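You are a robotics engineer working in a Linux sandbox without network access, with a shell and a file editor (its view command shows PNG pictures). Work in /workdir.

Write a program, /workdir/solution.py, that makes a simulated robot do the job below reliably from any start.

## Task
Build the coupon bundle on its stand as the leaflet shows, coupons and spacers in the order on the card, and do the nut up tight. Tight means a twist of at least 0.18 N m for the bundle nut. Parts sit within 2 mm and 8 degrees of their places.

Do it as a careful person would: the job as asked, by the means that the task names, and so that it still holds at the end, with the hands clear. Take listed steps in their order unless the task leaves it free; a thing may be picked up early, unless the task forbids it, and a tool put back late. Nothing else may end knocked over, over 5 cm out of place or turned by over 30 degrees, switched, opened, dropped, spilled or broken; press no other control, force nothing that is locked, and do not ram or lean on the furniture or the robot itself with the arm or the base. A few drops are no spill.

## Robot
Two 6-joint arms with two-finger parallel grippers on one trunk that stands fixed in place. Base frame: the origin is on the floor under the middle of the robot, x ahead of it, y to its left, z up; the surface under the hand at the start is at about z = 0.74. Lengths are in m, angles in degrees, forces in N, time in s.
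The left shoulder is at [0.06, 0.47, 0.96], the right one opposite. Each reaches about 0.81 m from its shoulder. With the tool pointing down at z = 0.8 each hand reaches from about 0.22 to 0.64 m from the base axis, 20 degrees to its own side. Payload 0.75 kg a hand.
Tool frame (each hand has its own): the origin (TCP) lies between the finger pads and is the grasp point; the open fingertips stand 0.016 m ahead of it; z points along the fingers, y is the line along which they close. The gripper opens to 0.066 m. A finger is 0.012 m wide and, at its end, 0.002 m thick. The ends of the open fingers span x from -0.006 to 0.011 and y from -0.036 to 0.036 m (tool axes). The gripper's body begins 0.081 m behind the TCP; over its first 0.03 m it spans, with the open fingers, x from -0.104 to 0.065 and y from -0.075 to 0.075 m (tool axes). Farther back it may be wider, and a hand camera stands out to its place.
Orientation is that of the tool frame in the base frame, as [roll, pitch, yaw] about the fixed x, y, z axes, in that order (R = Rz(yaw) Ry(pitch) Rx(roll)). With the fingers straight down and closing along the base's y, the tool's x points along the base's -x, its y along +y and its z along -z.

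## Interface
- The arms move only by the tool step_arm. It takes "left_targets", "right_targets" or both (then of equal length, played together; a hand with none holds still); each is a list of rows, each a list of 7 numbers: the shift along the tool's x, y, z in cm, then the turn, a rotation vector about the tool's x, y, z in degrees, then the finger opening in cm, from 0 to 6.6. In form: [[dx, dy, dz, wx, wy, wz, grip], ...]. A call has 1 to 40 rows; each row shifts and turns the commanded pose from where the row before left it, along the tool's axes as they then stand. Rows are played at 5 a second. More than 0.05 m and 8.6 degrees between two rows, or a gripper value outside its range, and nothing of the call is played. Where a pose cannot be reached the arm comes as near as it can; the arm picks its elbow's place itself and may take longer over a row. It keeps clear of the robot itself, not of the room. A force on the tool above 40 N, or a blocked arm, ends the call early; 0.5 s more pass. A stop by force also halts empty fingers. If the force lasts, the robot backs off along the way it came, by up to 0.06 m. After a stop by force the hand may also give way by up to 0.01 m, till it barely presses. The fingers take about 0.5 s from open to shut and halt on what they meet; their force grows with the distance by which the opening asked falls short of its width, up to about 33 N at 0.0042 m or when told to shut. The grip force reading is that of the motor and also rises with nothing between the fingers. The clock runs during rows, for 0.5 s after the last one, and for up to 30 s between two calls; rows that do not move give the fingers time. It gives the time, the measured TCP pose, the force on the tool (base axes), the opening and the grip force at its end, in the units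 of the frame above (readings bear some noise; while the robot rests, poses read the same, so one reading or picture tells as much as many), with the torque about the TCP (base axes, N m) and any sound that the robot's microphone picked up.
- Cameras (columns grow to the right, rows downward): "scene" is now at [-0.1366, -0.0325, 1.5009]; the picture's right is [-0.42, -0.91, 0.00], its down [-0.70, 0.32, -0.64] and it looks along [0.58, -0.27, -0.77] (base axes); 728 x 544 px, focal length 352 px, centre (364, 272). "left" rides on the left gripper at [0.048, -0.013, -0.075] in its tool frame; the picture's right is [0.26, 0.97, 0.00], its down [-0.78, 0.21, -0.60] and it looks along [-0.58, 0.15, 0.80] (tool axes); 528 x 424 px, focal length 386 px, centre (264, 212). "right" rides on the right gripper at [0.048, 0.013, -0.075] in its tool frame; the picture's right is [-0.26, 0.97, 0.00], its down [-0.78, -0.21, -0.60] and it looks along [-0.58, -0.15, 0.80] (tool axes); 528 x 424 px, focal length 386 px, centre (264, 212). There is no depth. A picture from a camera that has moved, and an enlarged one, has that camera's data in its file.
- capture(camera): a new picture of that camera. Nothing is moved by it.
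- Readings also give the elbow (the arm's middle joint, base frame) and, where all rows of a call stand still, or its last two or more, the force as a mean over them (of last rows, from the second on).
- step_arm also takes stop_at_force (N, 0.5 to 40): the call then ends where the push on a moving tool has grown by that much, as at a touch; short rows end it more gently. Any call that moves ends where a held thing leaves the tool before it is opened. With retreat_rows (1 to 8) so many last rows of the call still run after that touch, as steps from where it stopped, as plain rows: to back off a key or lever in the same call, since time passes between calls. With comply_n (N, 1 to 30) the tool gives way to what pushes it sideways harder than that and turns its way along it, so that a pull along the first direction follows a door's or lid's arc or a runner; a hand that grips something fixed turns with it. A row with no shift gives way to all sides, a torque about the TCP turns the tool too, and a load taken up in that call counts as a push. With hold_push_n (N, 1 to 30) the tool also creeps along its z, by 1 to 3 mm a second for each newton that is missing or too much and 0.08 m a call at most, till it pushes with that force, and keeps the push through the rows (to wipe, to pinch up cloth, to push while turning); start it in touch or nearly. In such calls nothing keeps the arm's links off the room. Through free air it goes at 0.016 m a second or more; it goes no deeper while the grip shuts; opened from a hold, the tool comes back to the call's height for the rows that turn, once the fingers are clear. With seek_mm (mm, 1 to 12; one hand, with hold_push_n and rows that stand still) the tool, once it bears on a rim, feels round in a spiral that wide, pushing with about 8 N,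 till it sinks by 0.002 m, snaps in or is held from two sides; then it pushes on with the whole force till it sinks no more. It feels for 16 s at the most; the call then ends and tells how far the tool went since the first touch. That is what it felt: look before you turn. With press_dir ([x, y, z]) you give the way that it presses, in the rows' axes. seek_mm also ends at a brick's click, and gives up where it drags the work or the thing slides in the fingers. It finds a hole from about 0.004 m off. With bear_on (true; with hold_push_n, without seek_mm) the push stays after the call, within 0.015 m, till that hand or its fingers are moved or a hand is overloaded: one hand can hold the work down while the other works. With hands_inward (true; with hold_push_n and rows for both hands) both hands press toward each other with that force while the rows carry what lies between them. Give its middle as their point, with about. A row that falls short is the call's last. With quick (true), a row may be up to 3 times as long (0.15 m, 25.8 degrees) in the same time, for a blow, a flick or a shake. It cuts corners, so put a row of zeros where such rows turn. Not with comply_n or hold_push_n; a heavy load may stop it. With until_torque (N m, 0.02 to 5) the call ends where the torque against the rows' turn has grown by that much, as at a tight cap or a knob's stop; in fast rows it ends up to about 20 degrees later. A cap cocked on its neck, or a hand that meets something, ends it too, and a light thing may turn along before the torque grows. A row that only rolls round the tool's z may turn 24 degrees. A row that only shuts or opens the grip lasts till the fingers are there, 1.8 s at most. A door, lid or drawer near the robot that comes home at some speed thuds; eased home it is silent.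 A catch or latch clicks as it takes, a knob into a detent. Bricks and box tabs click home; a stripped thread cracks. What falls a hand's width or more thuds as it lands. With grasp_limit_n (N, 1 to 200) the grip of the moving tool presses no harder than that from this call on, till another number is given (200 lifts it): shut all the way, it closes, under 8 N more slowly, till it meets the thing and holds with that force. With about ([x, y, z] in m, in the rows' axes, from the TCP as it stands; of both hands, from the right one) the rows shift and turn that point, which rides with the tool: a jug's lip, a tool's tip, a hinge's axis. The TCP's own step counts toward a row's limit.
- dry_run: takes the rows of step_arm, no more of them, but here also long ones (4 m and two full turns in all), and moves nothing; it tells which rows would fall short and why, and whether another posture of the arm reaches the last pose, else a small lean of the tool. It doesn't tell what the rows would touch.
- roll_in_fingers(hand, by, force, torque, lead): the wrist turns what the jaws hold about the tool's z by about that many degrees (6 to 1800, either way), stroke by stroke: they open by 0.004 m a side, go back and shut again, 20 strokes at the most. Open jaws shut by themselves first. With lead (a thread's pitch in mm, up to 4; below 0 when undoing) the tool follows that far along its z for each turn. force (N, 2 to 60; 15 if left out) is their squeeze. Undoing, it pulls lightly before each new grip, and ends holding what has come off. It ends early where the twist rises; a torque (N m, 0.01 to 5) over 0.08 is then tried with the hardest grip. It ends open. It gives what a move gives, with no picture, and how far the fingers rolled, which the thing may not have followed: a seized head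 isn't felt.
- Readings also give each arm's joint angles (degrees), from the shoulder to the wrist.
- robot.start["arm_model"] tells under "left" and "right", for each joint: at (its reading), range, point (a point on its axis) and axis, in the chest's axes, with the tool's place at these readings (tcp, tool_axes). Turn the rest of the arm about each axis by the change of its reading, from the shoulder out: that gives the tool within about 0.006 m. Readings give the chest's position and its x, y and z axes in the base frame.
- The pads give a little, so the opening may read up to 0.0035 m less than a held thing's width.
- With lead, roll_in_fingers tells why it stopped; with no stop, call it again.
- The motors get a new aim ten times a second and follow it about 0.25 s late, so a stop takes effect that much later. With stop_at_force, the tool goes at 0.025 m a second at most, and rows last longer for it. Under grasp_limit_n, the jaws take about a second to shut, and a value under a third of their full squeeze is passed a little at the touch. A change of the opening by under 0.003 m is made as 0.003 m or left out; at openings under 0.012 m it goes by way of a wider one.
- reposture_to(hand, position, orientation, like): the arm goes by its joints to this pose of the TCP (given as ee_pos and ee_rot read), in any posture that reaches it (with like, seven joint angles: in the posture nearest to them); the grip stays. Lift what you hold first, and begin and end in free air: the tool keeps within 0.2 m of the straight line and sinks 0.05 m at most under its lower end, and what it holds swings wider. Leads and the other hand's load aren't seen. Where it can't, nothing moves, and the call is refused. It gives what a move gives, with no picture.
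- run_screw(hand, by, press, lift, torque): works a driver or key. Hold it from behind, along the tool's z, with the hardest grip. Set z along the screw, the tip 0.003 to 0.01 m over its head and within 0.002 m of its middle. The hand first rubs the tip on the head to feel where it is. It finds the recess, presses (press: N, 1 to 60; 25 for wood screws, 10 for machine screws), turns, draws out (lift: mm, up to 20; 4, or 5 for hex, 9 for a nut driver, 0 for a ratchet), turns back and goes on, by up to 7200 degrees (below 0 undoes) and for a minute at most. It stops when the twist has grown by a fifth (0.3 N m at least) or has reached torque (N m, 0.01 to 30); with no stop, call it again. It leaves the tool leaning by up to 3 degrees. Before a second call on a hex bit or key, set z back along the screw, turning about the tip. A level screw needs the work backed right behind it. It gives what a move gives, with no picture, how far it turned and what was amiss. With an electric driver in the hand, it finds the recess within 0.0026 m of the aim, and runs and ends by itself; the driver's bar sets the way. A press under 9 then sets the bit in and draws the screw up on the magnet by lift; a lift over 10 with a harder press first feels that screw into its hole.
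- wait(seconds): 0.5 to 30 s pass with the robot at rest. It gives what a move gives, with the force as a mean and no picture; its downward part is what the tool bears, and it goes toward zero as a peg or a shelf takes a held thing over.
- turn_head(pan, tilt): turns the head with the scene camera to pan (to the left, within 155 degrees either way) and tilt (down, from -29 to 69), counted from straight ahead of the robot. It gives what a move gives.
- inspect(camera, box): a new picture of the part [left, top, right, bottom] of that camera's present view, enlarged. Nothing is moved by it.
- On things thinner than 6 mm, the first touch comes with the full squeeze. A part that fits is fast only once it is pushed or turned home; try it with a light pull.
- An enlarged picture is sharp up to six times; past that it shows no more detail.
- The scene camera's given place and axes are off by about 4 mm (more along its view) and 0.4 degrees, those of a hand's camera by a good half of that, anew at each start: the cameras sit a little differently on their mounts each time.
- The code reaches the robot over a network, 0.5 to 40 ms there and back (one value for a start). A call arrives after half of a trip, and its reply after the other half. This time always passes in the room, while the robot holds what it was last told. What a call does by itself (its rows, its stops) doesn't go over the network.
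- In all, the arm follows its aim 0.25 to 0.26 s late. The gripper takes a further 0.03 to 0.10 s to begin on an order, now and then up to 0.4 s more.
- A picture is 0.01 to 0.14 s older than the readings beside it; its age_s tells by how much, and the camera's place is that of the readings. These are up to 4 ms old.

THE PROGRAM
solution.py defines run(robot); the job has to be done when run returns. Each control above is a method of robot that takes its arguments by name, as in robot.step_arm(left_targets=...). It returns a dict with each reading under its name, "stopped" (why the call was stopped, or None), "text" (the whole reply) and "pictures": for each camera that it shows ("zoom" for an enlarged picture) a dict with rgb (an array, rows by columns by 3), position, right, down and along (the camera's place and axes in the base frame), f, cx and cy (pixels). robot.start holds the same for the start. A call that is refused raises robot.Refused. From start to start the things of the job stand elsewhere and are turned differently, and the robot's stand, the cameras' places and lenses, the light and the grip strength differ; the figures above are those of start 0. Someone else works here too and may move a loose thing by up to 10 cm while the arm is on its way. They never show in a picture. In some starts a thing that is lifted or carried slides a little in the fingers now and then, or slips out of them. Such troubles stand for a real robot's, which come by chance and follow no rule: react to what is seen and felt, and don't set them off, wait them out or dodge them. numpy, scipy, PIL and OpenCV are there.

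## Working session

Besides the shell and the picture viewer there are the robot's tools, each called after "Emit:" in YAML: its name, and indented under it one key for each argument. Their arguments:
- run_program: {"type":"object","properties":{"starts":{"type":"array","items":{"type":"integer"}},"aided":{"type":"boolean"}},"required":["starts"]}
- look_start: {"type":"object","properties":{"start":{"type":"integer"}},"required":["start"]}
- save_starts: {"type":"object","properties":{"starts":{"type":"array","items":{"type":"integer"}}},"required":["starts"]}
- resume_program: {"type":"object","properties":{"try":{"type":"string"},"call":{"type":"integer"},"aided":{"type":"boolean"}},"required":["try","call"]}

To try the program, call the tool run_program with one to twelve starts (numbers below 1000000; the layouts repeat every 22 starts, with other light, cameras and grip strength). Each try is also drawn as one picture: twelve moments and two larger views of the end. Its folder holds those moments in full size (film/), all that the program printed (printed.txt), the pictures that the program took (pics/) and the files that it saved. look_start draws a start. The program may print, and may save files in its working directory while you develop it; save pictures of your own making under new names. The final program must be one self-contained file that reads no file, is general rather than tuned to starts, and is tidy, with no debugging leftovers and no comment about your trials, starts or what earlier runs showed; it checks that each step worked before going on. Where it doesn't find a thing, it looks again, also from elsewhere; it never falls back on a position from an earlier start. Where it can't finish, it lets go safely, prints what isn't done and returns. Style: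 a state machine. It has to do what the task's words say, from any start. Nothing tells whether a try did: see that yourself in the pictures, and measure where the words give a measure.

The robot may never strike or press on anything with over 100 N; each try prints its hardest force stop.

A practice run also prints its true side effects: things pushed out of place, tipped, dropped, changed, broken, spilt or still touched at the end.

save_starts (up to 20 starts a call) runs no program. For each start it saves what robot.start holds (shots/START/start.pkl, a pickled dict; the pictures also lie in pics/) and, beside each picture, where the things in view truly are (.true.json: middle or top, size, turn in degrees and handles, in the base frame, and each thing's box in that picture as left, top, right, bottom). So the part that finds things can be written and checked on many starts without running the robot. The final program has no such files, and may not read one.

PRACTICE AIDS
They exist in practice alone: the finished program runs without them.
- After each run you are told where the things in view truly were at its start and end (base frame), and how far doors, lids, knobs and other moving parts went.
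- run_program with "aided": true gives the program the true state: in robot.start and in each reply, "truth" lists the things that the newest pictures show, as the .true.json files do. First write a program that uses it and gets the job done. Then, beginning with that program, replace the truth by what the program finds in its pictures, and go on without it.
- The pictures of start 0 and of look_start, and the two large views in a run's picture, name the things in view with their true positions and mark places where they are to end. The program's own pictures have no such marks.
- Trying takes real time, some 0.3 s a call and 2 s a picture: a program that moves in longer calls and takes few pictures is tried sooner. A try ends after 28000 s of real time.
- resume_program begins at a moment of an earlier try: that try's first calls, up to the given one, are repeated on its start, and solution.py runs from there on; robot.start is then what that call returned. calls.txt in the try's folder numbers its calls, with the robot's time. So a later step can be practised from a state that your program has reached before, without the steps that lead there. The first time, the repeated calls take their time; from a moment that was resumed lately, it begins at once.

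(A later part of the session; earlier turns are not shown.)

```bash
cd /workdir; sed -n 1,330p src/h_job.py
```

```text
# ---------------------------------------------------------------- the job

SEEN = 0.5
STAND_MASS, PART_MASS = 0.64, 0.017
MOST_SETBACKS = 8
THREAD_START, PITCH = 107 * MM, 1 * MM   # the height at which the nut meets the thread, and its advance in a turn
STROKE, NUT_OPENING = 300, 36 * MM
SNUG, TIGHT = 0.15, 0.29                 # N m beyond the twist of the freely running nut; the task asks for 0.18


class Job:
    """A state machine: each state is a method that returns the next one, or raises a Setback."""

    def __init__(self, robot):
        self.link = Link(robot)
        self.arms = [Arm(self.link, side) for side in ('left', 'right')]
        self.layout = Layout()
        self.setbacks = []            # since a part was last put on the stand
        self.planner = Planner(self.arms, self.layout, self.setbacks)
        self.order = None
        self.bias = np.zeros(2)       # from where the head's camera shows things to where the hands find them
        self.stand_shown = None       # where the head's camera shows the stand, till it is moved
        self.places = []              # all places at which the stand has stood
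        self.ready = False            # whether the stand is between the arms and both have seen it there
        self.part = self.grasp = None
        self.held = None              # the pose in the tool of what was gripped, till it is let go
        self.missed = []              # places at which a hand did not find a part
        self.nut_height = None        # how high the nut is, once it is on the stud
        self.free_twists = [0.05]     # what the wrist reads while the nut runs freely
        self.tight = False
        self.attempts = self.pushes = 0

    def run(self):
        state = self.prepare
        while state:
            try:
                state = state()
            except Setback as setback:
                self.setbacks.append(setback)
                state = self.recover if len(self.setbacks) <= MOST_SETBACKS else self.give_up

    @property
    def arm(self):
        return self.grasp.arm

    @property
    def wanted(self):
        return (self.order + ['nut'])[len(self.layout.stack)]

    @property
    def may_stay(self):
        """Whether the stand can stay where it is. With parts on it, it is carried only as a last resort, with the nut never."""
        x, y, _ = self.layout.stand[:3, 3]
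        well_placed = 0.235 < x < 0.35 and abs(y) < 0.075 and abs(wrap(yaw_of(self.layout.stand) + 90)) < 12
        if is_askew(self.places[-1]):
            return False
        return well_placed or self.nut_height is not None or bool(self.layout.stack or self.pushes) and len(self.setbacks) < 6

    # ------------------------------------------------ moving

    def park(self, but=None):
        for arm in self.arms:
            if arm is not but and apart(arm.pose, arm.rest) > 0.05:
                arm.opening = WIDE
                arm.travel(arm.rest, self.layout.obstacles(), speed=0.22)

    def above(self, height):
        """The tool's pose that holds the part on the stud's axis, at a height over the stand's underside."""
        return self.layout.stand @ shift(0, 0, height) @ inv(self.held)

    def held_height(self):
        return (self.arm.pose @ self.held)[2, 3] - self.layout.stand[2, 3]

    def withdraw(self, arm):
        """Takes a hand straight up, if it is near the stud till it is over that."""
        tool, height = arm.pose, TABLE + (0.06 if self.held is None else 0.045)
        if self.layout.stand is not None and apart(tool, self.layout.stand) < 0.1:
            height = TABLE + STAND.height + 0.04
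        if tool[2, 3] < height:
            arm.line(arm.within_reach(shift(0, 0, height - tool[2, 3]) @ tool), 0.07, free=False)

    def let_go(self, opening):
        self.held = None
        self.arm.lead.load = 0.0
        self.arm.set_fingers(opening)
        self.withdraw(self.arm)

    def put_down(self, tool):
        """Sets the held part down with the tool at a pose, or as near above it as the table allows."""
        arm, part = self.arm, self.part
        corners = np.vstack([gripper(round(arm.width / MM)).corners, apply(self.held, part.shape.corners)])
        tool = shift(0, 0, max(TABLE - apply(tool, corners)[:, 2].min(), 0) + 0.5 * MM) @ tool
        arm.travel(arm.within_reach(shift(0, 0, 0.02) @ tool), self.layout.obstacles() + self.layout.trays, (part.shape, self.held))
        arm.line(tool, 0.03)
        arm.settle(tool, (5 * MM, 1.5 * MM), tries=1)
        part.pose, part.examined = upright(*(tool @ self.held)[:3, 3], yaw_of(tool @ self.held)), False
        self.layout.parts.append(part)
        self.part = None
        self.let_go(self.grasp.opening)

    def carry_stand(self, goal):
        """Swings the raised stand to a place and sets it down."""
        arm, tool = self.arm, goal @ inv(self.held)
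        arm.trace(arm.arc(arm.pose, arm.raised(tool, CARRY_HEIGHT)), 0.09)
        arm.line(shift(0, 0, 0.008) @ tool, 0.04)
        arm.line(shift(0, 0, -2 * MM) @ tool, 0.015)
        arm.lead.load = 0.0
        arm.line(tool, 0.02, free=False)
        self.layout.stand = upright(*(arm.pose @ self.held)[:2, 3], TABLE, yaw_of(arm.pose @ self.held))
        self.places.append(self.layout.stand)
        self.stand_shown, self.ready = None, False
        self.let_go(self.grasp.opening)
        arm.set_fingers(WIDE)

    def pass_sleeve(self, height):
        """Lowers the held part to a height, if it can. Where the sleeve's top edge catches it, it tries again a little aside."""
        arm, outward = self.arm, turn('z', self.arm.bearing(self.layout.stand))
        for attempt, aim in enumerate(((-0.5, 0, 0), (-1.5, 0, 0), (-0.8, 1.2, 0), (-0.8, -1.2, 0), (0.8, 0, 0))):
            aside = shift(apply(outward, aim) * MM)
            if attempt:
                arm.line(aside @ self.above(SLEEVE + 4 * MM), 0.025, free=False)
            arm.line(aside @ self.above(height), 0.025, free=False)
            if self.held_height() < height + 3.3 * MM:
                return True
        arm.line(self.above(SLEEVE + MM), 0.025, free=False)
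        return False

    def nut_tool(self, yaw):
        """The tool's pose round the nut on the stud, with the fingertips clear of the guide rods."""
        return upright(*self.layout.stand[:2, 3], TABLE + self.nut_height + 6 * MM, yaw) @ DOWN @ shift(0, 0, -16 * MM)

    def grip_nut(self, wrist_angle):
        """Takes a fresh hold of the nut on the stud, with the wrist turned back to an angle."""
        arm, stand = self.arm, self.layout.stand
        arm.set_fingers(NUT_OPENING)
        arm.settle(self.nut_tool(yaw_of(arm.pose @ DOWN)), (2.5 * MM, 2 * MM), tries=2)
        arm.roll(wrist_angle - arm.wrist_angle)
        nut = stand @ shift(0, 0, self.nut_height)
        view = arm.look(surroundings(NUT, nut, 9 * MM))
        fit = locate(view, NUT, [nut], 8 * MM, (5, 5, 0.5, 1, 1, 1))
        if fit.score < 0.4:
            raise Setback('the nut is not between the fingers')
        top = apply(fit.pose, NUT.height * UP)
        self.layout.stand = upright(*view.at_height(view.pixels(top), TABLE + self.nut_height + NUT.height)[:2], stand[2, 3], yaw_of(stand))
        arm.settle(self.nut_tool(yaw_of(arm.pose @ DOWN)), (1.2 * MM, 1.5 * MM))
        arm.set_fingers(0)
        if not 22 * MM < arm.width < 27 * MM:
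            raise Setback('the nut was missed')

    # ------------------------------------------------ looking

    def correct_bias(self):
        if self.stand_shown is not None:
            offset = self.layout.stand[:2, 3] - self.stand_shown - self.bias
            self.bias += offset
            self.layout.slide(offset)

    def viewpoints(self, arm, target, height, ways):
        """Brings a hand's camera to look at a point from each of some (yaw, lean) in turn."""
        self.park(but=arm)
        for yaw, lean in ways:
            goal = viewpoint(target, arm.bearing(shift(target)) + yaw, lean, height)
            if strain(arm, [goal]) < np.inf and self.layout.has_room(goal, WIDE, 0.02, None):
                arm.opening = WIDE
                arm.travel(goal, self.layout.obstacles())
                yield goal

    def find_stand(self, view, shape, doubt):
        """Fits the stand, allowing for a doubt of some millimetres in its place."""
        guess = self.layout.stand
        if doubt <= 8:
            return locate(view, shape, [guess], doubt * MM, (10, 10, 3, 1, 1, 5))
        steps = (-doubt / 7, 0, doubt / 7)
        guesses = [guess @ shift(0, 0, 2 * z * MM) @ turn('xyz', (a, b, c)) for a, b, c, z in itertools.product(steps, repeat=4)]
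        return locate(view, shape, guesses, doubt * MM, (10, 10, 10, 3, 3, 5), 6)

    def sight_stand(self, arm, count):
        """Looks at the stand from several sides, which also shows how the arm's joints are off."""
        layout, seen = self.layout, 0
        ways = ((0, 10), (65, 10), (110, 0), (-65, 10), (0, 30), (-110, 0), (30, 22), (-30, 22), (0, 20), (20, 36), (-20, 36))
        for _ in self.viewpoints(arm, layout.stand[:3, 3] + 0.06 * UP, 0.11, ways):
            doubt = (28, 16, 10)[min(seen, 2)]
            fit = self.find_stand(arm.look(surroundings(STAND, layout.stand, doubt * MM)), layout.bundle, doubt)
            if fit.score > SEEN:
                arm.sightings.append((arm.joints - arm.offsets, inv(arm.pose) @ fit.pose, len(self.places) - 1))
                layout.stand = calibrate_joints(self.arms, self.places)
                seen += 1
            if seen == count:
                break
        if seen < 2:
            raise Setback('the stand is not where it was seen')
        self.correct_bias()

    def find_part(self):
        """Fits the chosen part, first as lying level, then as leaning on something or lying on its side."""
        part, shape, radius = self.part, self.part.shape, (16 + 6 * self.misses(self.part)) * MM
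        view = self.arm.look(surroundings(shape, part.pose, radius + MM), [(self.layout.bundle, self.layout.stand)])
        level = [upright(*part.pose[:2, 3], TABLE + height, yaw_of(part.pose)) for height in (0, TRAY if part.round else RIBS)]
        fit = locate(view, shape, [part.pose] if part.examined else level, radius, (10, 10, 3, 1.5, 1.5, 5), 4)
        if (fit.score < 0.62 or shape is NUT and self.setbacks) and not part.examined:
            tilts, middle = ((20, 40, 60, 90), TABLE + shape.radius) if part.round else ((10, 22), TABLE + RIBS)
            tilted = [upright(*part.pose[:2, 3], middle, yaw_of(part.pose) + way) @ turn('x', tilt) @ turn('z', -way) @ shift(0, 0, -shape.height / 2)
                      for tilt in tilts for way in range(0, 360, 20 if part.round else 45)]
            tilted += [frame @ shift(0, 0, shape.height) @ turn('x', 180) for frame in level] * (shape is NUT)
            other = locate(view, shape, tilted, radius, (10, 10, 4, 12, 12, 8), 8)
            fit = other if other.score > fit.score + 0.08 and other.support > fit.support else fit
        if fit.score < 0.45 or apply(fit.pose, shape.corners)[:, 2].min() < TABLE - 6 * MM:
            self.missed.append(part.pose.copy())
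            raise Setback(f'the {part.name} is not where it was seen')
        if tilt_of(fit.pose) < 6:
            return upright(*fit.pose[:3, 3], yaw_of(fit.pose))
        return fit.pose @ turn('z', part.round * np.degrees(np.arctan2(-fit.pose[2, 0], fit.pose[2, 1])))

    def find_tray(self):
        """Measures where a tray's edges and ribs run if the part is close to them."""
        for shape, frame in self.layout.trays:
            outside = (np.abs(apply(inv(frame), self.part.pose[:3, 3])) - shape.corners.max(0))[:2].max()
            if outside < 0.025 and (shape is RACK or outside > -0.025):
                fit = locate(self.arm.look(), shape, [frame], 8 * MM, (5, 5, 1, 0.5, 0.5, 2))
                if fit.score > SEEN:
                    frame[:] = fit.pose

    def find_held(self):
        """Measures how the part lies in the fingers."""
        arm, shape = self.arm, self.part.shape
        view = arm.look(surroundings(shape, arm.pose @ self.held, 7 * MM)).within(arm.pose)
        swings = [shift(self.held[:3, 3]) @ turn('y', angle) @ pose(self.held[:3, :3]) for angle in (0, -10, 10)]
        fit = locate(view, shape, swings, 6 * MM, (3, 0.4, 3, 1.5, 6, 1.5))
        if fit.score < 0.4:
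            raise Setback(f'the {self.part.name} is not seen in the fingers')
        self.held = fit.pose

    def find_on_stud(self, shape, heights):
        """The height at which a part is on the stud, looked for near some heights, or None."""
        arm, layout = self.arm, self.layout
        yaw = wrap(yaw_of(arm.pose @ DOWN) - arm.bearing(layout.stand)).clip(-100, 100)
        target, ways = layout.stand[:3, 3] + (heights[0] + 0.01) * UP, [(yaw, 15), (yaw / 3, 25), (-yaw / 2, 10)]
        for _ in self.viewpoints(arm, target, 0.14 - heights[0] / 2, ways):
            view = arm.look(surroundings(STAND, layout.stand, 8 * MM))
            stand = self.find_stand(view, loaded_stand(layout.shapes + (shape,)), 8)
            if stand.score > 0.45:
                layout.stand = under_tip(stand.pose)
            view.blockers.append((Shape(STAND.solids[1:], 2), stand.pose))
            fit = locate(view, shape, [stand.pose @ shift(0, 0, height) for height in heights], 2 * MM, (1, 1, 2, 2, 2, 4))
            eye, found = apply(inv(stand.pose), view.eye), inv(stand.pose) @ fit.pose
            ray = found[:3, 3] - eye
            nearest = eye - ray * (eye[:2] @ ray[:2]) / (ray[:2] @ ray[:2])
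            if stand.score > 0.35 and fit.score > 0.45 and norm(nearest[:2]) < 1.8 * MM and norm(difference(found, np.eye(4))[3:]) < np.radians(8):
                return nearest[2]
        return None

    def take_in(self, overview):
        """Notes the parts that the head's camera shows. Known ones stay only where it cannot see."""
        layout, back = self.layout, shift(*-self.bias, 0)
        hidden = overview.hidden([(layout.bundle, back @ layout.stand)])
        parts = overview.parts([(shape, back @ frame) for shape, frame in layout.trays], hidden)
        for part in parts:
            part.pose[:2, 3] += self.bias
        unseen = [part for part in layout.parts if not part.doubtful and hidden[overview.cell(apply(back, part.pose[:3, 3]))]]
        layout.parts = unseen + [part for part in parts if all(apart(part.pose, other.pose) > 0.015 for other in unseen)]

    def spot_wanted(self, arm):
        """Notes any new part of the wanted kind that a hand's camera shows."""
        layout = self.layout
        overview = Overview([arm.look(blockers=layout.firm(STAND))], whole=False)
        hidden = overview.hidden([(layout.bundle, layout.stand)] + [(part.shape, part.pose) for part in layout.parts if not part.doubtful])
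        for part in overview.parts(layout.trays, hidden):
            known = [other for other in layout.parts if apart(other.pose, part.pose) < 0.015 and (other.doubtful or other.name == part.name)]
            news = all(other.doubtful and (not part.doubtful or other.name != part.name) for other in known)
            if part.name == self.wanted and news and layout.in_front(part.pose[:3, 3], 0):
                layout.parts = [other for other in layout.parts if other not in known] + [part]

    def misses(self, part):
        return sum(apart(part.pose, place) < 0.02 for place in self.missed)

    def candidates(self):
        """The parts of the wanted kind, the surest first."""
        parts = [part for part in self.layout.parts if part.name == self.wanted and self.misses(part) < 3]
        return sorted(parts, key=lambda part: (self.misses(part), part.doubtful, apart(part.pose, self.layout.stand)))

    # ------------------------------------------------ states: getting ready

    def prepare(self):
        for arm in self.arms:
            arm.calibrate_camera()
        return self.read_order

    def read_order(self):
        self.park()
        for pan, tilt in ((-5, 43), (20, 35), (-25, 35)):
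            self.link.call('turn_head', pan=pan, tilt=tilt)
            whole = View(self.link.picture('scene'))
            for y in (0.22, 0.45, -0.1, -0.45):
                corners = [(0.75, y + side, z) for side in (-0.37, 0.37) for z in (TABLE, TABLE + 0.28)]
                self.order = read_card(View(self.link.picture('scene', window(whole, corners))))
                if self.order:
                    return self.survey
        raise Setback('the card cannot be read')

    def survey(self):
        """Finds everything on the table with the head's camera."""
        layout = self.layout
        self.park()
        self.link.call('turn_head', pan=-5 + 3 * (len(self.setbacks) % 3), tilt=43)
        whole = View(self.link.picture('scene'))
        tiles = [[(x + a, y + b, TABLE) for a in (-0.17, 0.17) for b in (-0.18, 0.18)] for x in (0.36, 0.65) for y in (0.36, 0.02, -0.32, -0.62)]
        overview = Overview([View(self.link.picture('scene', window(whole, tile))) for tile in tiles], whole=True)
        expected = [] if layout.stand is None else [shift(*-self.bias, 0) @ set_down(layout.stand)]
        fit = overview.stand(layout.bundle, expected, fallen=bool(expected) and not self.ready)
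        if fit.score < 0.38:
            raise Setback('the stand is not found')
        self.stand_shown, stand = fit.pose[:2, 3], shift(*self.bias, 0) @ fit.pose
        if self.ready and apart(stand, layout.stand) < 0.012 and abs(wrap(yaw_of(stand) - yaw_of(layout.stand))) < 5:
            self.bias = layout.stand[:2, 3] - self.stand_shown
        else:
            layout.stand, self.ready = stand, False
            self.places.append(stand)
        layout.trays = [(shape, shift(*self.bias, 0) @ frame) for shape, frame in overview.trays()]
        layout.back = overview.back() + self.bias
        self.take_in(overview)
        return self.choose if self.ready and self.may_stay else self.fetch_stand

    def fetch_stand(self):
        """Brings the stand to where both arms can work on it, or a stage nearer to there."""
        layout = self.layout
        if self.may_stay:
            return self.meet_stand
        self.part, self.grasp = None, self.planner.carrying()
```

```bash
cd /workdir; sed -n 331,620p src/h_job.py
```

```text
        if not self.grasp:
            raise Setback('there is no way to bring the stand between the arms')
        arm = self.arm
        self.sight_stand(arm, 3)
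        tool = self.grasp.tool(layout.stand)
        arm.travel(arm.within_reach(self.grasp.outlook(layout.stand)), layout.obstacles())
        arm.opening = self.grasp.opening
        arm.line(tool @ shift(0, 0, -0.02))
        arm.line(tool)
        arm.settle(tool, (1.5 * MM, 2 * MM))
        arm.set_fingers(0)
        if not 2 * MM < arm.width < 8 * MM:
            raise Setback('the stud was missed')
        self.held, layout.stand = inv(arm.pose) @ layout.stand, set_down(layout.stand)
        arm.lead.load = STAND_MASS + PART_MASS * len(layout.stack)
        arm.line(arm.raised(self.grasp.tool(layout.stand), CARRY_HEIGHT), 0.04)
        if self.held_height() < 0.025:
            arm.line(arm.raised(arm.pose, CARRY_HEIGHT - self.held_height()), 0.04)
        if self.held_height() < 0.022:
            raise Setback('the stand cannot be lifted')
        self.carry_stand(self.grasp.goal)
        return self.fetch_stand

    def meet_stand(self):
        """Lets both arms see the stand at its work spot, the nearer one first."""
        for arm in sorted(self.arms, key=lambda arm: apart(arm.pose, self.layout.stand)):
            self.sight_stand(arm, int(np.clip(7 - len(arm.sightings), 2, 5)))
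        self.ready = True
        return self.survey if self.stand_shown is None else self.choose

    # ------------------------------------------------ states: one part

    def choose(self):
        if self.nut_height is not None:
            return self.check_nut
        for part in self.candidates():
            grasp, sure = self.planner.taking(part)
            if grasp:
                self.part, self.grasp, self.attempts = part, grasp, 0
                part.doubtful |= not sure
                return self.examine
        blocked = any(not part.doubtful and apart(part.pose, self.layout.stand) < 0.13 for part in self.candidates())
        return self.make_room if blocked else self.look_around

    def look_around(self):
        """Searches the table with the hands' cameras, beginning round the stand."""
        if not self.setbacks:
            raise Setback(f'no {self.wanted} is found')
        layout, known = self.layout, self.candidates()
        stops = [(arm, layout.stand[:3, 3], yaw) for arm in self.arms for yaw in (0, 90, -90)]
        stops += [(self.arms[y < 0], np.array([x, y, TABLE]), 0) for y in (0.12, 0.35, -0.12, -0.35, -0.58) for x in (0.36, 0.58)]
        for arm, target, yaw in stops:
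            for _ in self.viewpoints(arm, target, 0.2, [(yaw, -10)]):
                self.spot_wanted(arm)
                if any(part not in known and not part.doubtful for part in self.candidates()):
                    return self.choose
        return self.choose if len(self.candidates()) > len(known) else self.make_room

    def make_room(self):
        """Pushes the stand aside, since it may hide the wanted part or be in the hand's way."""
        layout, grasp = self.layout, self.planner.pushing(self.candidates())
        if not grasp or self.pushes == 2:
            raise Setback(f'no {self.wanted} is found within reach')
        self.part, self.grasp, self.pushes, arm = None, grasp, self.pushes + 1, grasp.arm
        self.park(but=arm)
        arm.travel(grasp.outlook(layout.stand), layout.obstacles())
        arm.opening = grasp.opening
        arm.line(grasp.tool(layout.stand), 0.04)
        layout.stand = grasp.goal
        arm.line(grasp.tool(grasp.goal), 0.03, free=False)
        arm.line(grasp.outlook(grasp.goal), 0.05, free=False)
        self.ready = False
        return self.survey

    def examine(self):
        """Looks at the chosen part from close by, and plans anew if it lies otherwise than thought."""
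        part, arm = self.part, self.arm
        self.park(but=arm)
        arm.opening = WIDE
        arm.travel(self.grasp.outlook(part.pose), self.layout.obstacles())
        found = self.find_part()
        change = difference(found, part.pose)
        self.layout.slide(change[:2], found[:2, 3])
        otherwise = part.doubtful or abs(change[2]) > 3 * MM or norm(change[3:]) > np.radians(8)
        first, part.pose, part.examined = not part.examined, found, True
        if first and otherwise:
            self.find_tray()
            return self.choose
        return self.pick

    def pick(self):
        part, grasp, arm = self.part, self.grasp, self.arm
        tool = grasp.tool(part.pose)
        span = np.ptp(apply(inv(grasp.grip), part.shape.corners)[:, 1])
        arm.opening = grasp.opening
        arm.line(shift(0, 0, 0.016) @ tool)
        arm.settle(shift(0, 0, 0.016) @ tool, (1.5 * MM, 4 * MM))
        arm.line(tool, 0.04)
        arm.settle(tool, (1.8 * MM, MM), tries=2)
        if not arm.settle(tool, (4 * MM, 4 * MM), tries=2):
            raise Setback(f'the hand does not get down to the {part.name}')
        arm.set_fingers(span - 8 * MM)
        if abs(arm.width - span + 1.5 * MM) > 3 * MM:
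            raise Setback(f'the {part.name} was missed')
        self.held = inv(grasp.grip)
        self.held[[0, 2], 3] = (inv(arm.pose) @ part.pose @ grasp.twin)[[0, 2], 3]
        self.layout.parts.remove(part)
        self.withdraw(arm)
        return self.align if grasp.goal is None else self.relay

    def relay(self):
        """Puts the part down where it can be taken the right way."""
        self.find_held()
        self.put_down(self.grasp.goal @ inv(self.held))
        return self.choose

    def align(self):
        """Measures the part in the fingers and the stud below it."""
        arm, layout, part = self.arm, self.layout, self.part
        self.withdraw(arm)
        arm.travel(stud_outlook(layout.stand, self.above(STAND.height)), layout.obstacles() + layout.trays, (part.shape, self.held))
        self.find_held()
        for doubt in (8, 20):
            upper = [layout.stand[:3, 3] + (x, y, z) for x, y in circle(40 + doubt, 0, count=8)[:, :2] for z in (0.07, 0.12)]
            fit = self.find_stand(arm.look(np.array(upper), [(part.shape, arm.pose @ self.held)]), layout.bundle, doubt)
            if fit.score > 0.45:
                layout.stand = under_tip(fit.pose)
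                return self.thread
        raise Setback('the stand is not where it was seen')

    def thread(self):
        """Brings the part's hole over the stud's tip and lowers it."""
        arm, hover = self.arm, self.above(STAND.height + 4 * MM)
        arm.line(shift(0, 0, 6 * MM) @ hover, 0.05)
        arm.line(hover, 0.03)
        arm.settle(hover, (0.8 * MM, 2 * MM), self.held[:3, 3])
        arm.line(self.above(STAND.height - 7 * MM), 0.02, free=False)
        if self.held_height() < STAND.height - 3.5 * MM:
            return self.start_nut if self.part.shape is NUT else self.lower
        self.attempts += 1
        if self.attempts > 3:
            raise Setback(f'the {self.part.name} does not go on the stud')
        return self.align

    def lower(self):
        """Takes the part down the stud as far as there is room for the hand, and lets go."""
        arm, layout = self.arm, self.layout
        opening = min(arm.width + 9 * MM, WIDE)
        lowest, hand = STAND.height - 8 * MM, gripper(round(opening / MM))
        while lowest > layout.stack_height + 3 * MM and clearance(hand, self.above(lowest - MM), layout.obstacles()) > 2 * MM:
            lowest -= MM
        if self.pass_sleeve(max(lowest, SLEEVE - 6 * MM)) and lowest < SLEEVE - 6 * MM:
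            arm.line(self.above(lowest), 0.04, free=False)
        self.let_go(opening)
        self.attempts = 0
        return self.check

    def check(self):
        """Looks whether the part lies on top of the stack."""
        layout, part = self.layout, self.part
        height = self.find_on_stud(part.shape, [layout.stack_height])
        if height is not None and abs(height - layout.stack_height) < 3 * MM:
            layout.stack.append(part)
            self.part, self.pushes = None, 0
            self.setbacks.clear()
            return self.choose
        self.attempts += 1
        if self.attempts > 2:
            raise Setback(f'the {part.name} is not in its place on the stand')
        return self.nudge

    def nudge(self):
        """Rubs a part that may hang on the sleeve's top edge off it, with a fingertip on each side of the stud."""
        arm, layout, shape = self.arm, self.layout, self.part.shape
        opening = (11 if self.part.round else 30) * MM
        tool = layout.stand @ self.grasp.grip
        tips = apply(tool, gripper(round(opening / MM)).corners)[:, 2].min() - layout.stand[2, 3]
        hover, low = (shift(0, 0, height - tips) @ tool for height in (STAND.height + 8 * MM, SLEEVE + shape.height - 3.5 * MM))
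        arm.travel(hover, layout.obstacles())
        arm.set_fingers(opening)
        arm.settle(hover, (MM, 2 * MM))
        arm.line(low, 0.02, free=False)
        arm.trace([shift(point) @ low for point in np.tile(circle(1.5, 0, count=8), (2, 1))] + [low], 0.006, free=False)
        self.let_go(opening + 6 * MM)
        return self.check

    # ------------------------------------------------ states: the nut

    def start_nut(self):
        """Lowers the nut till it rests on the thread."""
        self.arm.line(self.above(THREAD_START - MM), 0.015, free=False)
        self.part = self.held = None
        self.nut_height, self.attempts = THREAD_START, 0
        return self.run_down

    def run_down(self):
        """One stroke of the wrist. A light push keeps the stand from turning along."""
        arm = self.arm
        self.attempts += 1
        if self.attempts > 13:
            raise Setback('the nut does not come down')
        self.grip_nut(-STROKE / 2)
        arm.press(0.5)
        runs_free = arm.roll(STROKE, 60, until_torque=SNUG)
        self.free_twists += [arm.twist] * runs_free
        arm.press(0)
        self.nut_height = max(self.nut_height - PITCH * STROKE / 360, self.layout.stack_height)
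        return self.run_down if runs_free else self.tighten

    def tighten(self):
        """Turns the nut on in small steps till the wrist feels enough twist, pushing harder if the stand turns along."""
        arm, free_twist = self.arm, np.median(self.free_twists)
        for push in (0.5, 0.7, 0.9):
            self.grip_nut(-60)
            arm.press(push)
            twists, lowest = [0.0], arm.pose[2, 3] - 2.5 * MM
            while not self.tight and len(twists) < 20 and arm.pose[2, 3] > lowest:
                arm.roll(4)
                twists.append(arm.twist - free_twist)
                self.tight = min(twists[-2:]) > TIGHT and arm.pose[2, 3] > lowest
            arm.press(0)
            if self.tight:
                self.let_go(NUT_OPENING)
                return self.check_nut
            if max(twists) < SNUG:
                break
        return self.run_down

    def check_nut(self):
        """Looks how far down the stud the nut is, and goes back to it unless it is seated and tight."""
        layout, seat = self.layout, self.layout.stack_height
        height = self.nut_height = self.find_on_stud(NUT, np.arange(seat, THREAD_START + 2 * MM, 2 * MM))
        if height is None:
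            self.part, self.tight = None, False
            raise Setback('the nut is not on the stud')
        if self.tight and height < seat + 2.5 * MM:
            return self.park
        self.tight, self.attempts = False, 0
        tool = self.nut_tool(self.arm.bearing(layout.stand))
        self.arm.travel(shift(0, 0, 0.03) @ tool, layout.obstacles())
        self.arm.line(tool, 0.04)
        return self.run_down

    # ------------------------------------------------ states: trouble

    def free_hands(self):
        """Puts back what a hand still holds and gets it clear. Tells whether a part was lost from it."""
        gripped = self.held is not None
        if self.grasp and self.arm.lead.load < 0:
            self.arm.press(0)
        if gripped and self.arm.width > self.arm.opening + 2.5 * MM:
            if self.part:
                self.withdraw(self.arm)
                self.put_down(self.grasp.tool(self.part.pose))
            else:
                self.carry_stand(self.layout.stand)
            return False
        if self.grasp and self.arm.opening < WIDE:
            self.let_go(min(self.arm.width + 16 * MM, WIDE))
        for arm in self.arms:
            self.withdraw(arm)
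        return gripped and self.part is not None

    def recover(self):
        if self.free_hands() and apart(self.arm.pose, self.layout.stand) < 0.05:
            self.attempts = 0
            return self.check_nut if self.part.shape is NUT else self.check
        self.part = None
        return self.survey if self.order else self.read_order

    def give_up(self):
        for step in (self.free_hands, lambda: self.grasp and self.let_go(WIDE), self.park):
            with contextlib.suppress(Setback):
                step()
        missing = (self.order or [])[len(self.layout.stack):]
        print(f'Not done: {self.setbacks[-1]}. Not on the stand: {", ".join(missing) or "-"}. The nut is not known to be tight.')


def run(robot):
    Job(robot).run()
```

```bash
cd /workdir; cat tools/again.py tools/t_take.py tools/record.py tools/build.py tools/ed.py; ls runs | wc -l; ls runs/031_start112 runs/030_start87 | head -40; du -sh runs; df -h /workdir | tail -1
```

```text
"""library: replays a state of a try from its recorded replies, with the present code"""
exec(open('/workdir/tools/t_take.py').read().split("if sys.argv[0].endswith('t_take")[0])
import functools
class End(BaseException): pass
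@functools.lru_cache(2)
def rec_of(run): return loadrec(run)
@functools.lru_cache(2)
def checks_of(run): return pickle.load(open(f'/workdir/runs/{run}/check.pkl','rb'))
class Replay:
    class Refused(Exception): pass
    def __init__(s,log,i): s.log,s.i,s.truth=log,i,{}
    def __getattr__(s,name):
        def call(**kw):
            if s.i>=len(s.log): raise End
            n,k,r=s.log[s.i]
            if name=='step_arm' and n!=name: return next(r for n,k,r in s.log[s.i::-1] if n=='step_arm')
            while n=='step_arm' and name!=n: s.i+=1; s.job.link.readings=r; n,k,r=s.log[s.i]
            s.i+=1
            if n!=name: raise End
            if r.get('pictures'):
                for th in r.get('truth',[]): s.truth[(th['name'],tuple(np.round(th['centre'],3)))]=th
            return {**r,'pictures':{c:{**p,'rgb':np.array(Image.open(p['file']).convert('RGB'))} for c,p in r['pictures'].items()}}
        return call
def again(run,call,name):
    start,log=rec_of(run)
    c,n,blob=[c for c in checks_of(run) if c[1]==name and c[0]>=call][0]
    j=Job.__new__(Job); j.__dict__.update(Load(io.BytesIO(blob)).load()); j.link.robot=Replay(log,c); j.link.robot.job=j; j.planner.setbacks=j.setbacks; j.__dict__.setdefault('pushes',0)
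    return j
OVER=[]
_init=Overview.__init__
def _keep(s,views,whole): _init(s,views,whole); OVER.append(s); del OVER[:-3]
Overview.__init__=_keep
def closeup(view,point,half=.06,things=(),size=330,text=''):
    u=view.pixels(point); r=max(int(half*view.scale(point)),8); k=size/(2*r)
    M=np.float32([[k,0,size/2-k*u[0]],[0,k,size/2-k*u[1]]]); im=cv2.warpAffine((255*(view.rgb/255.)**.8).astype(np.uint8),M,(size,size),flags=cv2.INTER_CUBIC)
    for t in things:
        P=view.edges(t.shape,t.pose)[1]
        for p in P[::2]: cv2.circle(im,tuple(np.int32(np.round(M@[*p,1]))),1,(255,0,255) if t.doubtful else (0,255,0),-1)
        cv2.putText(im,t.name[:8],tuple(np.int32(M@[*view.pixels(t.pose[:3,3]),1])+[8,-8]),0,.35,(0,255,255))
    for i,t in enumerate(text.split('\n')): cv2.putText(im,t,(3,12+13*i),0,0.42,(255,255,0))
    return im
"""t_take.py RUN nth : plans at a checkpoint of choose"""
exec(open('/workdir/tools/replay.py').read().split("if __name__=='__main__' and sys.argv[0].endswith('replay")[0])
def job_at(run,call,name):
    start,log=pickle.load(open(f'/workdir/runs/{run}/rec.pkl','rb'))
    c,n,blob=[c for c in pickle.load(open(f'/workdir/runs/{run}/check.pkl','rb')) if c[1]==name and c[0]>=call][0]
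    j=Job.__new__(Job); j.__dict__.update(Load(io.BytesIO(blob)).load()); return j
def tell(j,p):
    t=time.time(); g,sure=j.planner.taking(p)
    if not g: print(p.name,p.pose[:3,3],'NONE',round(time.time()-t,1)); return
    tool=g.tool(p.pose); print(p.name,p.pose[:3,3],'tilt',round(tilt_of(p.pose)),g.arm.side,sure,'lean',round(np.degrees(np.arctan2(g.grip[1,2],-g.grip[2,2]))),'tool tilt',round(180-tilt_of(tool)),'cost',round(g.cost,1),*(() if g.goal is None else ('goal',g.goal[:3,3],round(tilt_of(g.goal)),'tool',round(180-tilt_of(g.goal@g.grip)))),round(time.time()-t,1),'s')
if sys.argv[0].endswith('t_take.py'):
    j=job_at(sys.argv[1],int(sys.argv[2]),'look_around')
    for p in j.candidates():
        if p.round and tilt_of(p.pose)>6: p.pose=p.pose@turn('z',np.degrees(np.arctan2(-p.pose[2,0],p.pose[2,1])))
        tell(j,p)
    p=j.candidates()[0]; c=apply(p.pose,(0,0,.004))
    for yaw in range(0,180,30):
        p.pose=upright(*c[:2],TABLE+.0075,yaw)@turn('x',90)@shift(0,0,-.004); tell(j,p)
    p.shape=NUT
    for yaw in range(0,360,90):
        p.pose=upright(*c[:2],TABLE+.013,yaw)@turn('x',90)@shift(0,0,-.007); tell(j,p)
    p.pose=upright(*c[:2],TABLE+.014,0)@turn('x',180); tell(j,p)
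import pickle, traceback, time, sys, io, base64, zlib
np.set_printoptions(suppress=True, linewidth=200, precision=2)
SHAPES={k:v for k,v in list(globals().items()) if isinstance(v,Shape)}
NAMES={id(v):k for k,v in SHAPES.items()}
class Recorder:
    def __init__(s, robot): s.r=robot; s.start=robot.start; s.Refused=robot.Refused; s.log=[]; s.t=robot.start.get('time',0); s.pics=0
    def __getattr__(s, name):
        def call(**kw):
            try: r=getattr(s.r,name)(**kw)
            except s.r.Refused as e:
                s.log.append((name,kw,str(e))); raise
            s.t=r.get('time',s.t); s.pics+=len(r.get('pictures',{}))
            s.log.append((name,kw,{**r,'pictures':{c:{k:v for k,v in p.items() if k!='rgb'} for c,p in r.get('pictures',{}).items()}})); return r
        return call
def _solid(c,b): return Solid(c,bore=b/MM)
class Dump(pickle.Pickler):
    def reducer_override(s,o):
        if isinstance(o,Shape): return Shape,(o.solids,o.spacing/MM,o.rims,o.holes)
        if isinstance(o,Solid): return _solid,(o.corners,o.bore)
        return NotImplemented
    def persistent_id(s,o):
        if o is _solid: return 'class _solid'
        if id(o) in NAMES: return NAMES[id(o)]
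        if isinstance(o,Recorder): return 'robot'
        if isinstance(o,type) and globals().get(o.__name__) is o and o.__name__ in OURS: return 'class '+o.__name__
        if isinstance(o,np.ndarray) and o.ndim==3 and o.shape[0]>200: return 'image'
class Load(pickle.Unpickler):
    def persistent_load(s,k): return REC[0] if k=='robot' else globals()[k[6:]] if k.startswith('class ') else SHAPES.get(k)
OURS=('Arm','Link','Lead','Chain','View','Layout','Planner','Thing','Grasp','Setback','Shape','Solid')
REC=[None]; NOTES=[]; CHECK=[]; FITS=[]; RESUME=None
def note(*w): NOTES.append(f'{REC[0].t:6.1f} #{len(REC[0].log)} '+' '.join(str(x) for x in w))
mmdeg=lambda d:(np.asarray(d)*np.repeat([1000,57.3],3)).round(1)
_locate=locate
def locate(view,shape,guesses,*a,**k):
    f=_locate(view,shape,guesses,*a,**k); fr=sys._getframe(1); by=fr.f_code.co_name+'<'+fr.f_back.f_code.co_name
    g=min(guesses,key=lambda g:norm(mmdeg(difference(f.pose,g))))
    if 'self' in fr.f_locals and not isinstance(fr.f_locals['self'],Overview):
        note('   fit',by,NAMES.get(id(shape),'bundle'),round(f.score,2),f.count,mmdeg(difference(f.pose,g)))
        FITS.append(dict(t=REC[0].t,call=len(REC[0].log),by=by,shape=shape,guesses=guesses[:1] if len(guesses)>4 else guesses,args=a,pose=f.pose,score=f.score,camera=view.camera,blockers=list(view.blockers)))
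    return f
_settle=Arm.settle
def settle(s,goal,tol,point=(0,0,0),tries=5):
    n=len(REC[0].log); ok=_settle(s,goal,tol,point,tries); note('   settle',s.side,ok,len(REC[0].log)-n,((apply(s.pose,point)-apply(goal,point))*1000).round(1)); return ok
Arm.settle=settle
_fingers=Arm.set_fingers
def set_fingers(s,o):
    _fingers(s,o)
    if abs(s.width-s.opening)>.002: note('   fingers',s.side,round(o*1000,1),round(s.width*1000,1))
Arm.set_fingers=set_fingers
_hh=Job.held_height
def held_height(s):
    h=_hh(s); note('   height',mmdeg(difference(s.arm.pose@s.held,s.layout.stand))); return h
Job.held_height=held_height
_roll=Arm.roll
def roll(s,d,*a,**k):
    ok=_roll(s,d,*a,**k)
    if s.opening==0: note('   roll',round(d),ok,'j6',s.wrist_angle,'F',s.reading('contact_force'),'Mz',s.reading('moment')[2],'w',s.width)
    return ok
Arm.roll=roll
def watch(name):
    f=getattr(Job,name)
    def state(s):
        try:
            b=io.BytesIO(); Dump(b).dump({k:v for k,v in s.__dict__.items() if k!='prepare'}); CHECK.append((len(REC[0].log),name,b.getvalue()))
        except Exception as e: note('nodump',repr(e))
        extra=''
        if name in('examine',): g=s.grasp; extra=f'{s.part.name} {g.arm.side} {s.part.pose[:3,3].round(3).tolist()} lean {-np.degrees(np.arcsin(g.grip[2,0])):.0f} cost {g.cost:.1f} '+('relay' if g.goal is not None else '')
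        note(name,extra)
        try: r=f(s)
        except Setback as e: note('SETBACK',e); print(f'{REC[0].t:.0f} {name}: {str(e)[:110]}'); raise
        if name=='survey': note('   ',len(s.layout.parts),'parts',[p.name for p in s.layout.parts if p.doubtful],'stand',s.layout.stand[:2,3].round(3).tolist(),round(yaw_of(s.layout.stand)),'bias',s.bias*1000)
        if name in('fetch_stand','meet_stand'): note('   stand',s.layout.stand[:2,3].round(3).tolist(),round(yaw_of(s.layout.stand)),*[np.degrees(a.offsets).round(1) for a in s.arms])
        return r
    setattr(Job,name,state)
_names=list(Job.__dict__)
for _n in _names[_names.index('prepare'):]:
    if callable(Job.__dict__[_n]) and _n not in('free_hands',) and Job.__dict__[_n].__code__.co_argcount==1: watch(_n)
def run(robot):
    REC[0]=rec=Recorder(robot); t0=time.process_time(); t1=time.time(); job=None
    try:
        if RESUME:
            job=Job.__new__(Job); job.__dict__.update(Load(io.BytesIO(zlib.decompress(base64.b64decode(RESUME[1])))).load()); job.prepare=getattr(job,RESUME[0])
            for k,v in EXTRA.items(): job.__dict__.setdefault(k,v)
            job.planner.setbacks=job.setbacks
        else: job=Job(rec)
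        job.run()
    except Exception: print(traceback.format_exc()[-900:])
    print('stack',job and len(job.layout.stack),'cpu',round(time.process_time()-t0),'wall',round(time.time()-t1))
    open('notes.txt','w').write('\n'.join(NOTES)+'\n')
    pickle.dump((rec.start,rec.log),open('rec.pkl','wb')); pickle.dump(CHECK,open('check.pkl','wb'))
    with open('fits.pkl','wb') as f: Dump(f).dump(FITS)
EXTRA=dict(pushes=0,nut_height=None,tight=False,free_twists=[0.05])
import sys,glob
src=''.join(open(f).read() for f in sorted(glob.glob('/workdir/src/[a-y]_*.py')))
for extra in sys.argv[1:]: src+='\n\n'+open(f'/workdir/tools/{extra}.py').read()
compile(src,'solution.py','exec'); open('/workdir/solution.py','w').write(src); print(len(src.splitlines()),'lines')
def sub(f,a,b):
    f='/workdir/src/'+f if '/' not in f else f
    s=open(f).read(); assert s.count(a)==1,(f,a,s.count(a)); open(f,'w').write(s.replace(a,b))
def between(f,a,b,new):
    f='/workdir/src/'+f if '/' not in f else f
    s=open(f).read(); assert s.count(a)==1,(f,a,s.count(a)); i=s.index(a); j=s.index(b,i+1) if b else len(s); open(f,'w').write(s[:i]+new+s[j:])
108
runs/030_start87:
calls.txt
check.pkl
film.png
fits.pkl
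notes.txt
printed.txt
rec.pkl
solution.py

runs/031_start112:
calls.txt
check.pkl
film
film.png
fits.pkl
notes.txt
pics
printed.txt
rec.pkl
solution.py
3.2G	runs
/dev/vda        252G  4.7G   77G   6% /
```

```bash
cd /workdir; cat tools/drops.py tools/t_drops.py tools/replay.py tools/rec.py; for d in runs/0{28,29,30,31}_*; do echo -n "$d:$(ls $d/pics 2>/dev/null | wc -l) "; done
```

```text
DROP=dict(p=0.6,ps=0.3,rng=None,armed=None,done=set(),job=None)
MOST_SETBACKS=5
def _rng():
    if DROP['rng'] is None: DROP['rng']=np.random.default_rng(int(abs(sum(REC[0].start['left_joint angles'])+sum(REC[0].start['right_joint angles']))*1000)+SEED)
    return DROP['rng']
SEED=0
_travel=Arm.travel
def travel(s,goal,obstacles,load=None,speed=0.2):
    j=sys._getframe(1).f_locals.get('self')
    if load and sys._getframe(2).f_code.co_name!='free_hands':
        key=(j.wanted,len(j.layout.stack),len(j.order))
        if key not in DROP['done'] and _rng().random()<(0.9 if j.wanted=='nut' else DROP['p']): DROP['armed']=_rng().random(); DROP['done'].add(key)
    try: _travel(s,goal,obstacles,load,speed)
    finally: DROP['armed']=None
Arm.travel=travel
_carry=Job.carry_stand
def carry_stand(s,goal):
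    if 'stand' not in DROP['done'] and _rng().random()<DROP['ps']: DROP['armed']=_rng().random(); DROP['done'].add('stand')
    _carry(s,goal)
Job.carry_stand=carry_stand
_play=Arm.play
def play(s,rows,**limits):
    if DROP['armed'] is not None:
        share=DROP['armed']; k=int(share*len(rows)); DROP['armed']=None
        rows=[list(r) for r in rows[:k+2]]
        for r in rows[k:]: r[6]=100*min(s.width+0.007,WIDE)
        _play(s,rows); _play(s,s.still(4)); s.lose_step(); note('DROP',round(share,2),s.pose[:3,3].round(3).tolist()); raise Setback('dropped')
    return _play(s,rows,**limits)
Arm.play=play
_give=Job.give_up
def give_up(s):
    if s.ready and s.wanted!='nut' and len(s.order)>12:
        note('LOST',s.wanted); print('LOST',s.wanted); s.order.pop(len(s.layout.stack)); s.setbacks=[]; s.planner.whim=0
        with contextlib.suppress(Setback): s.free_hands()
        s.part=None
        return s.survey
    return _give(s)
Job.give_up=give_up
import builtins
def print(*a):
    if 'dropped' not in str(a[0]): builtins.print(*a)
"""t_drops.py RUNPREFIX : outcome of each drop"""
exec(open('/workdir/tools/dev.py').read())
import re
TRUE={'red end plate':'end plate','white spacer':'plastic spacer','gold spacer':'brass spacer','grey spacer':'steel spacer','orange coupon':'copper coupon','brown coupon':'bronze coupon','gold coupon':'brass coupon','blue coupon':'blued steel coupon','black coupon':'cast iron coupon','silver coupon':'aluminium coupon','nut':'bundle nut','stand':'coupon stand'}
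def events(run):
    L=open(f'{run}/notes.txt').read().split('\n'); start,log=pickle.load(open(f'{run}/rec.pkl','rb')); part='stand'; ev=[]; stand=None; cur=None
    for l in L:
        m=re.match(r'\s*([\d.]+) #(\d+) (.*)',l)
        if not m: continue
        t,c,x=float(m[1]),int(m[2]),m[3]
        if x.startswith('examine '): part=' '.join(re.match(r'examine (.*?) (left|right)',x)[1].split()); side=re.match(r'examine (.*?) (left|right)',x)[2]
        if x.startswith('fetch_stand'): part='stand'
        if x.startswith('SETBACK') and ('dropped' in x or 'left the tool' in x):
            k=c-1
            while log[k][0]!='step_arm': k-=1
            h='left' if 'left_targets' in log[k][1] else 'right'
            cur=dict(run=run,t=t,call=c,part=part,real='left the' in x,at=np.array(log[k][2][h+'_ee_pos']),sb=[],out='?'); ev.append(cur)
        elif x.startswith('SETBACK') and cur: cur['sb'].append(x[8:])
        if x.startswith('LOST') and cur: cur['out']='LOST'; cur['t1']=t; cur['c1']=c; cur=None
        if x.startswith('examine ') and cur and part!=cur['part']: cur['out']='ok'; cur['t1']=t; cur['c1']=c; cur=None
    for e in ev:
        seen=[]; st=None; others=[]; home=[]
        for i,(n,kw,r) in enumerate(log[:e.get('c1',len(log))]):
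            if isinstance(r,dict) and 'truth' in r and r.get('pictures'):
                for th in r['truth']:
                    if th['name']=='coupon stand' and (i<e['call'] or e['part']=='stand' and not seen): st=th
                    if th['name']==TRUE[e['part']]:
                        key=np.array(th['centre'])
                        if i<e['call']: home.append(key)
                        elif all(norm(key-b)>.002 for b in home) and not seen: seen.append({**th,'call':i+1})
        e['land']=seen[0] if seen else None; e['stand']=st
    return ev
if sys.argv[0].endswith('t_drops.py'):
    E=[e for run in sorted(glob.glob(f'/workdir/runs/{sys.argv[1]}*')) for e in events(run)]
    for e in E: e['d']=norm(e['at'][:2]-e['stand']['centre'][:2])
    for e in sorted(E,key=lambda e:-e['d']):
        if len(sys.argv)>2 and not e['sb']: continue
        l=e['land']; print(e['run'].split('start')[1],int(e['t']),'#%d'%e['call'],'REAL' if e['real'] else '',e['part'],f"d{e['d']*1000:.0f} z{(e['at'][2]-TABLE)*1000:.0f}",'->',l and (np.round((np.array(l['centre'])-[*e['stand']['centre'][:2],TABLE])*1000).astype(int).tolist(),int(l['tilt']),l['call']-e['call']),e['out'],len(e['sb']) or '')
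"""replay.py RUN t0 t1 [filter] : draws the fits of a try"""
exec(open('/workdir/tools/rec.py').read().split("if __name__")[0])
import io
SHAPES={k:v for k,v in list(globals().items()) if isinstance(v,Shape)}
def _solid(c,b): return Solid(c,bore=b/MM)
class Load(pickle.Unpickler):
    def persistent_load(s,k): return None if k=='robot' else globals()[k[6:]] if k.startswith('class ') else SHAPES.get(k)
def view_of(f):
    p=f['pic']; return View({**p,'rgb':np.array(Image.open(p['file']).convert('RGB'))},f['camera'],f['blockers'])
def old_fits(run):
    class End(BaseException): pass
    start,log=loadrec(run)
    class Replay:
        class Refused(Exception): pass
        i=0;t=0
        def __getattr__(s,name):
            def call(**kw):
                if s.i>=len(log): raise End
                n,k,r=log[s.i]; s.i+=1
                if n!=name: raise End
                s.t=r.get('time',s.t)
                return {**r,'pictures':{c:{**p,'rgb':np.array(Image.open(p['file']).convert('RGB'))} for c,p in r['pictures'].items()}}
            return call
    G={'__name__':'sol'}; exec(open(f'/workdir/runs/{run}/solution.py').read().split('import pickle, traceback')[0],G); rp=Replay(); rp.start=start; F=[]; old=G['locate']
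    names={id(v):k for k,v in G.items() if isinstance(v,G['Shape'])}
    conv=lambda o:SHAPES[names[id(o)]] if id(o) in names else Shape([Solid(s.corners,bore=s.bore/MM) for s in o.solids],o.spacing/MM,o.rims,o.holes)
    def locate(view,shape,guesses,*a,**k):
        f=old(view,shape,guesses,*a,**k); fr=sys._getframe(1)
        if not isinstance(fr.f_locals.get('self'),G['Overview']): F.append(dict(t=rp.t,call=rp.i,shape=conv(shape),guesses=guesses[:1],pose=f.pose,score=f.score,camera=view.camera,blockers=[(conv(s),p) for s,p in view.blockers],by=fr.f_code.co_name+'<'+fr.f_back.f_code.co_name,args=a))
        return f
    G['locate']=locate
    try: G['Job'](rp).run()
    except BaseException as e: pass
    return F
def fits_of(run):
    try: F=Load(open(f'/workdir/runs/{run}/fits.pkl','rb')).load()
    except Exception: F=old_fits(run)
    start,log=loadrec(run)
    for f in F: f['pic']=list(log[f['call']-1][2]['pictures'].values())[0]; f['run']=run
    return F
if __name__=='__main__' and sys.argv[0].endswith('replay.py'):
    key=sys.argv[4] if len(sys.argv)>4 else ''
    F=[f for f in fits_of(sys.argv[1]) if float(sys.argv[2])<=f['t']<=float(sys.argv[3]) and any(k in f['by'] for k in key.split(','))][:20]
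    sc=0.75 if len(F)>9 else 1
    show([overlay(v:=view_of(f),[(f['shape'],f['pose'])],sc*528/v.size[0],f"{f['t']} {f['by']} {f['score']:.2f}") for f in F],4 if len(F)>9 else min(3,len(F)))
exec(open('/workdir/tools/dev.py').read())
def loadrec(run):
    start,log=pickle.load(open(f'/workdir/runs/{run}/rec.pkl','rb'))
    fs=iter([f for f in sorted(glob.glob(f'/workdir/runs/{run}/pics/*.png'),key=lambda f:int(os.path.basename(f).split('_')[0])) if not os.path.basename(f).startswith('000')])
    for name,kw,r in log:
        if isinstance(r,dict):
            for c,p in r['pictures'].items(): p['file']=next(fs)
    return start,log
if __name__=='__main__' and len(sys.argv)>3 and sys.argv[0].endswith('rec.py'):
    start,log=loadrec(sys.argv[1])
    for i,(name,kw,r) in enumerate(log):
        if isinstance(r,str): print(i,name,r); continue
        if 'time' in r and float(sys.argv[2])<=r['time']<=float(sys.argv[3]):
            h='left' if 'left_targets' in kw or kw.get('hand')=='left' else 'right'
            if h+'_ee_pos' in r: print(i+1,r['time'],name,h[0],len(kw.get(h+'_targets',[])),r[h+'_ee_pos'],r[h+'_ee_rot'],'F',r[h+'_contact_force'],'M',r[h+'_moment'],r[h+'_gripper_width'],r[h+'_grasp_force'],r['stopped'] or '',[l for l in r['text'].split('\n') if not l.startswith(('left_','right_','time','chest','head','truth'))] if len(sys.argv)>4 else '')
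            else: print(i+1,r['time'],name,[p['file'].split('/')[-1] for p in r['pictures'].values()])
runs/028_start45:0 runs/028_start47:0 runs/028_start50:0 runs/028_start53:0 runs/028_start54:0 runs/028_start55:1 runs/028_start56:0 runs/028_start61:0 runs/029_start51:0 runs/029_start55:0 runs/029_start57:0 runs/029_start58:0 runs/029_start59:0 runs/029_start60:0 runs/029_start62:0 runs/029_start63:0 runs/029_start64:0 runs/029_start65:0 runs/029_start66:0 runs/030_start101:0 runs/030_start109:0 runs/030_start55:0 runs/030_start63:0 runs/030_start65:0 runs/030_start66:0 runs/030_start70:0 runs/030_start77:0 runs/030_start85:0 runs/030_start87:0 runs/030_start88:0 runs/030_start92:0 runs/031_start110:1218 runs/031_start111:798 runs/031_start112:1016 runs/031_start113:1008 runs/031_start114:1316 runs/031_start115:1184 runs/031_start116:1356 runs/031_start117:1090 runs/031_start118:1304 runs/031_start119:1262 runs/031_start120:1090 runs/031_start121:1248 
```

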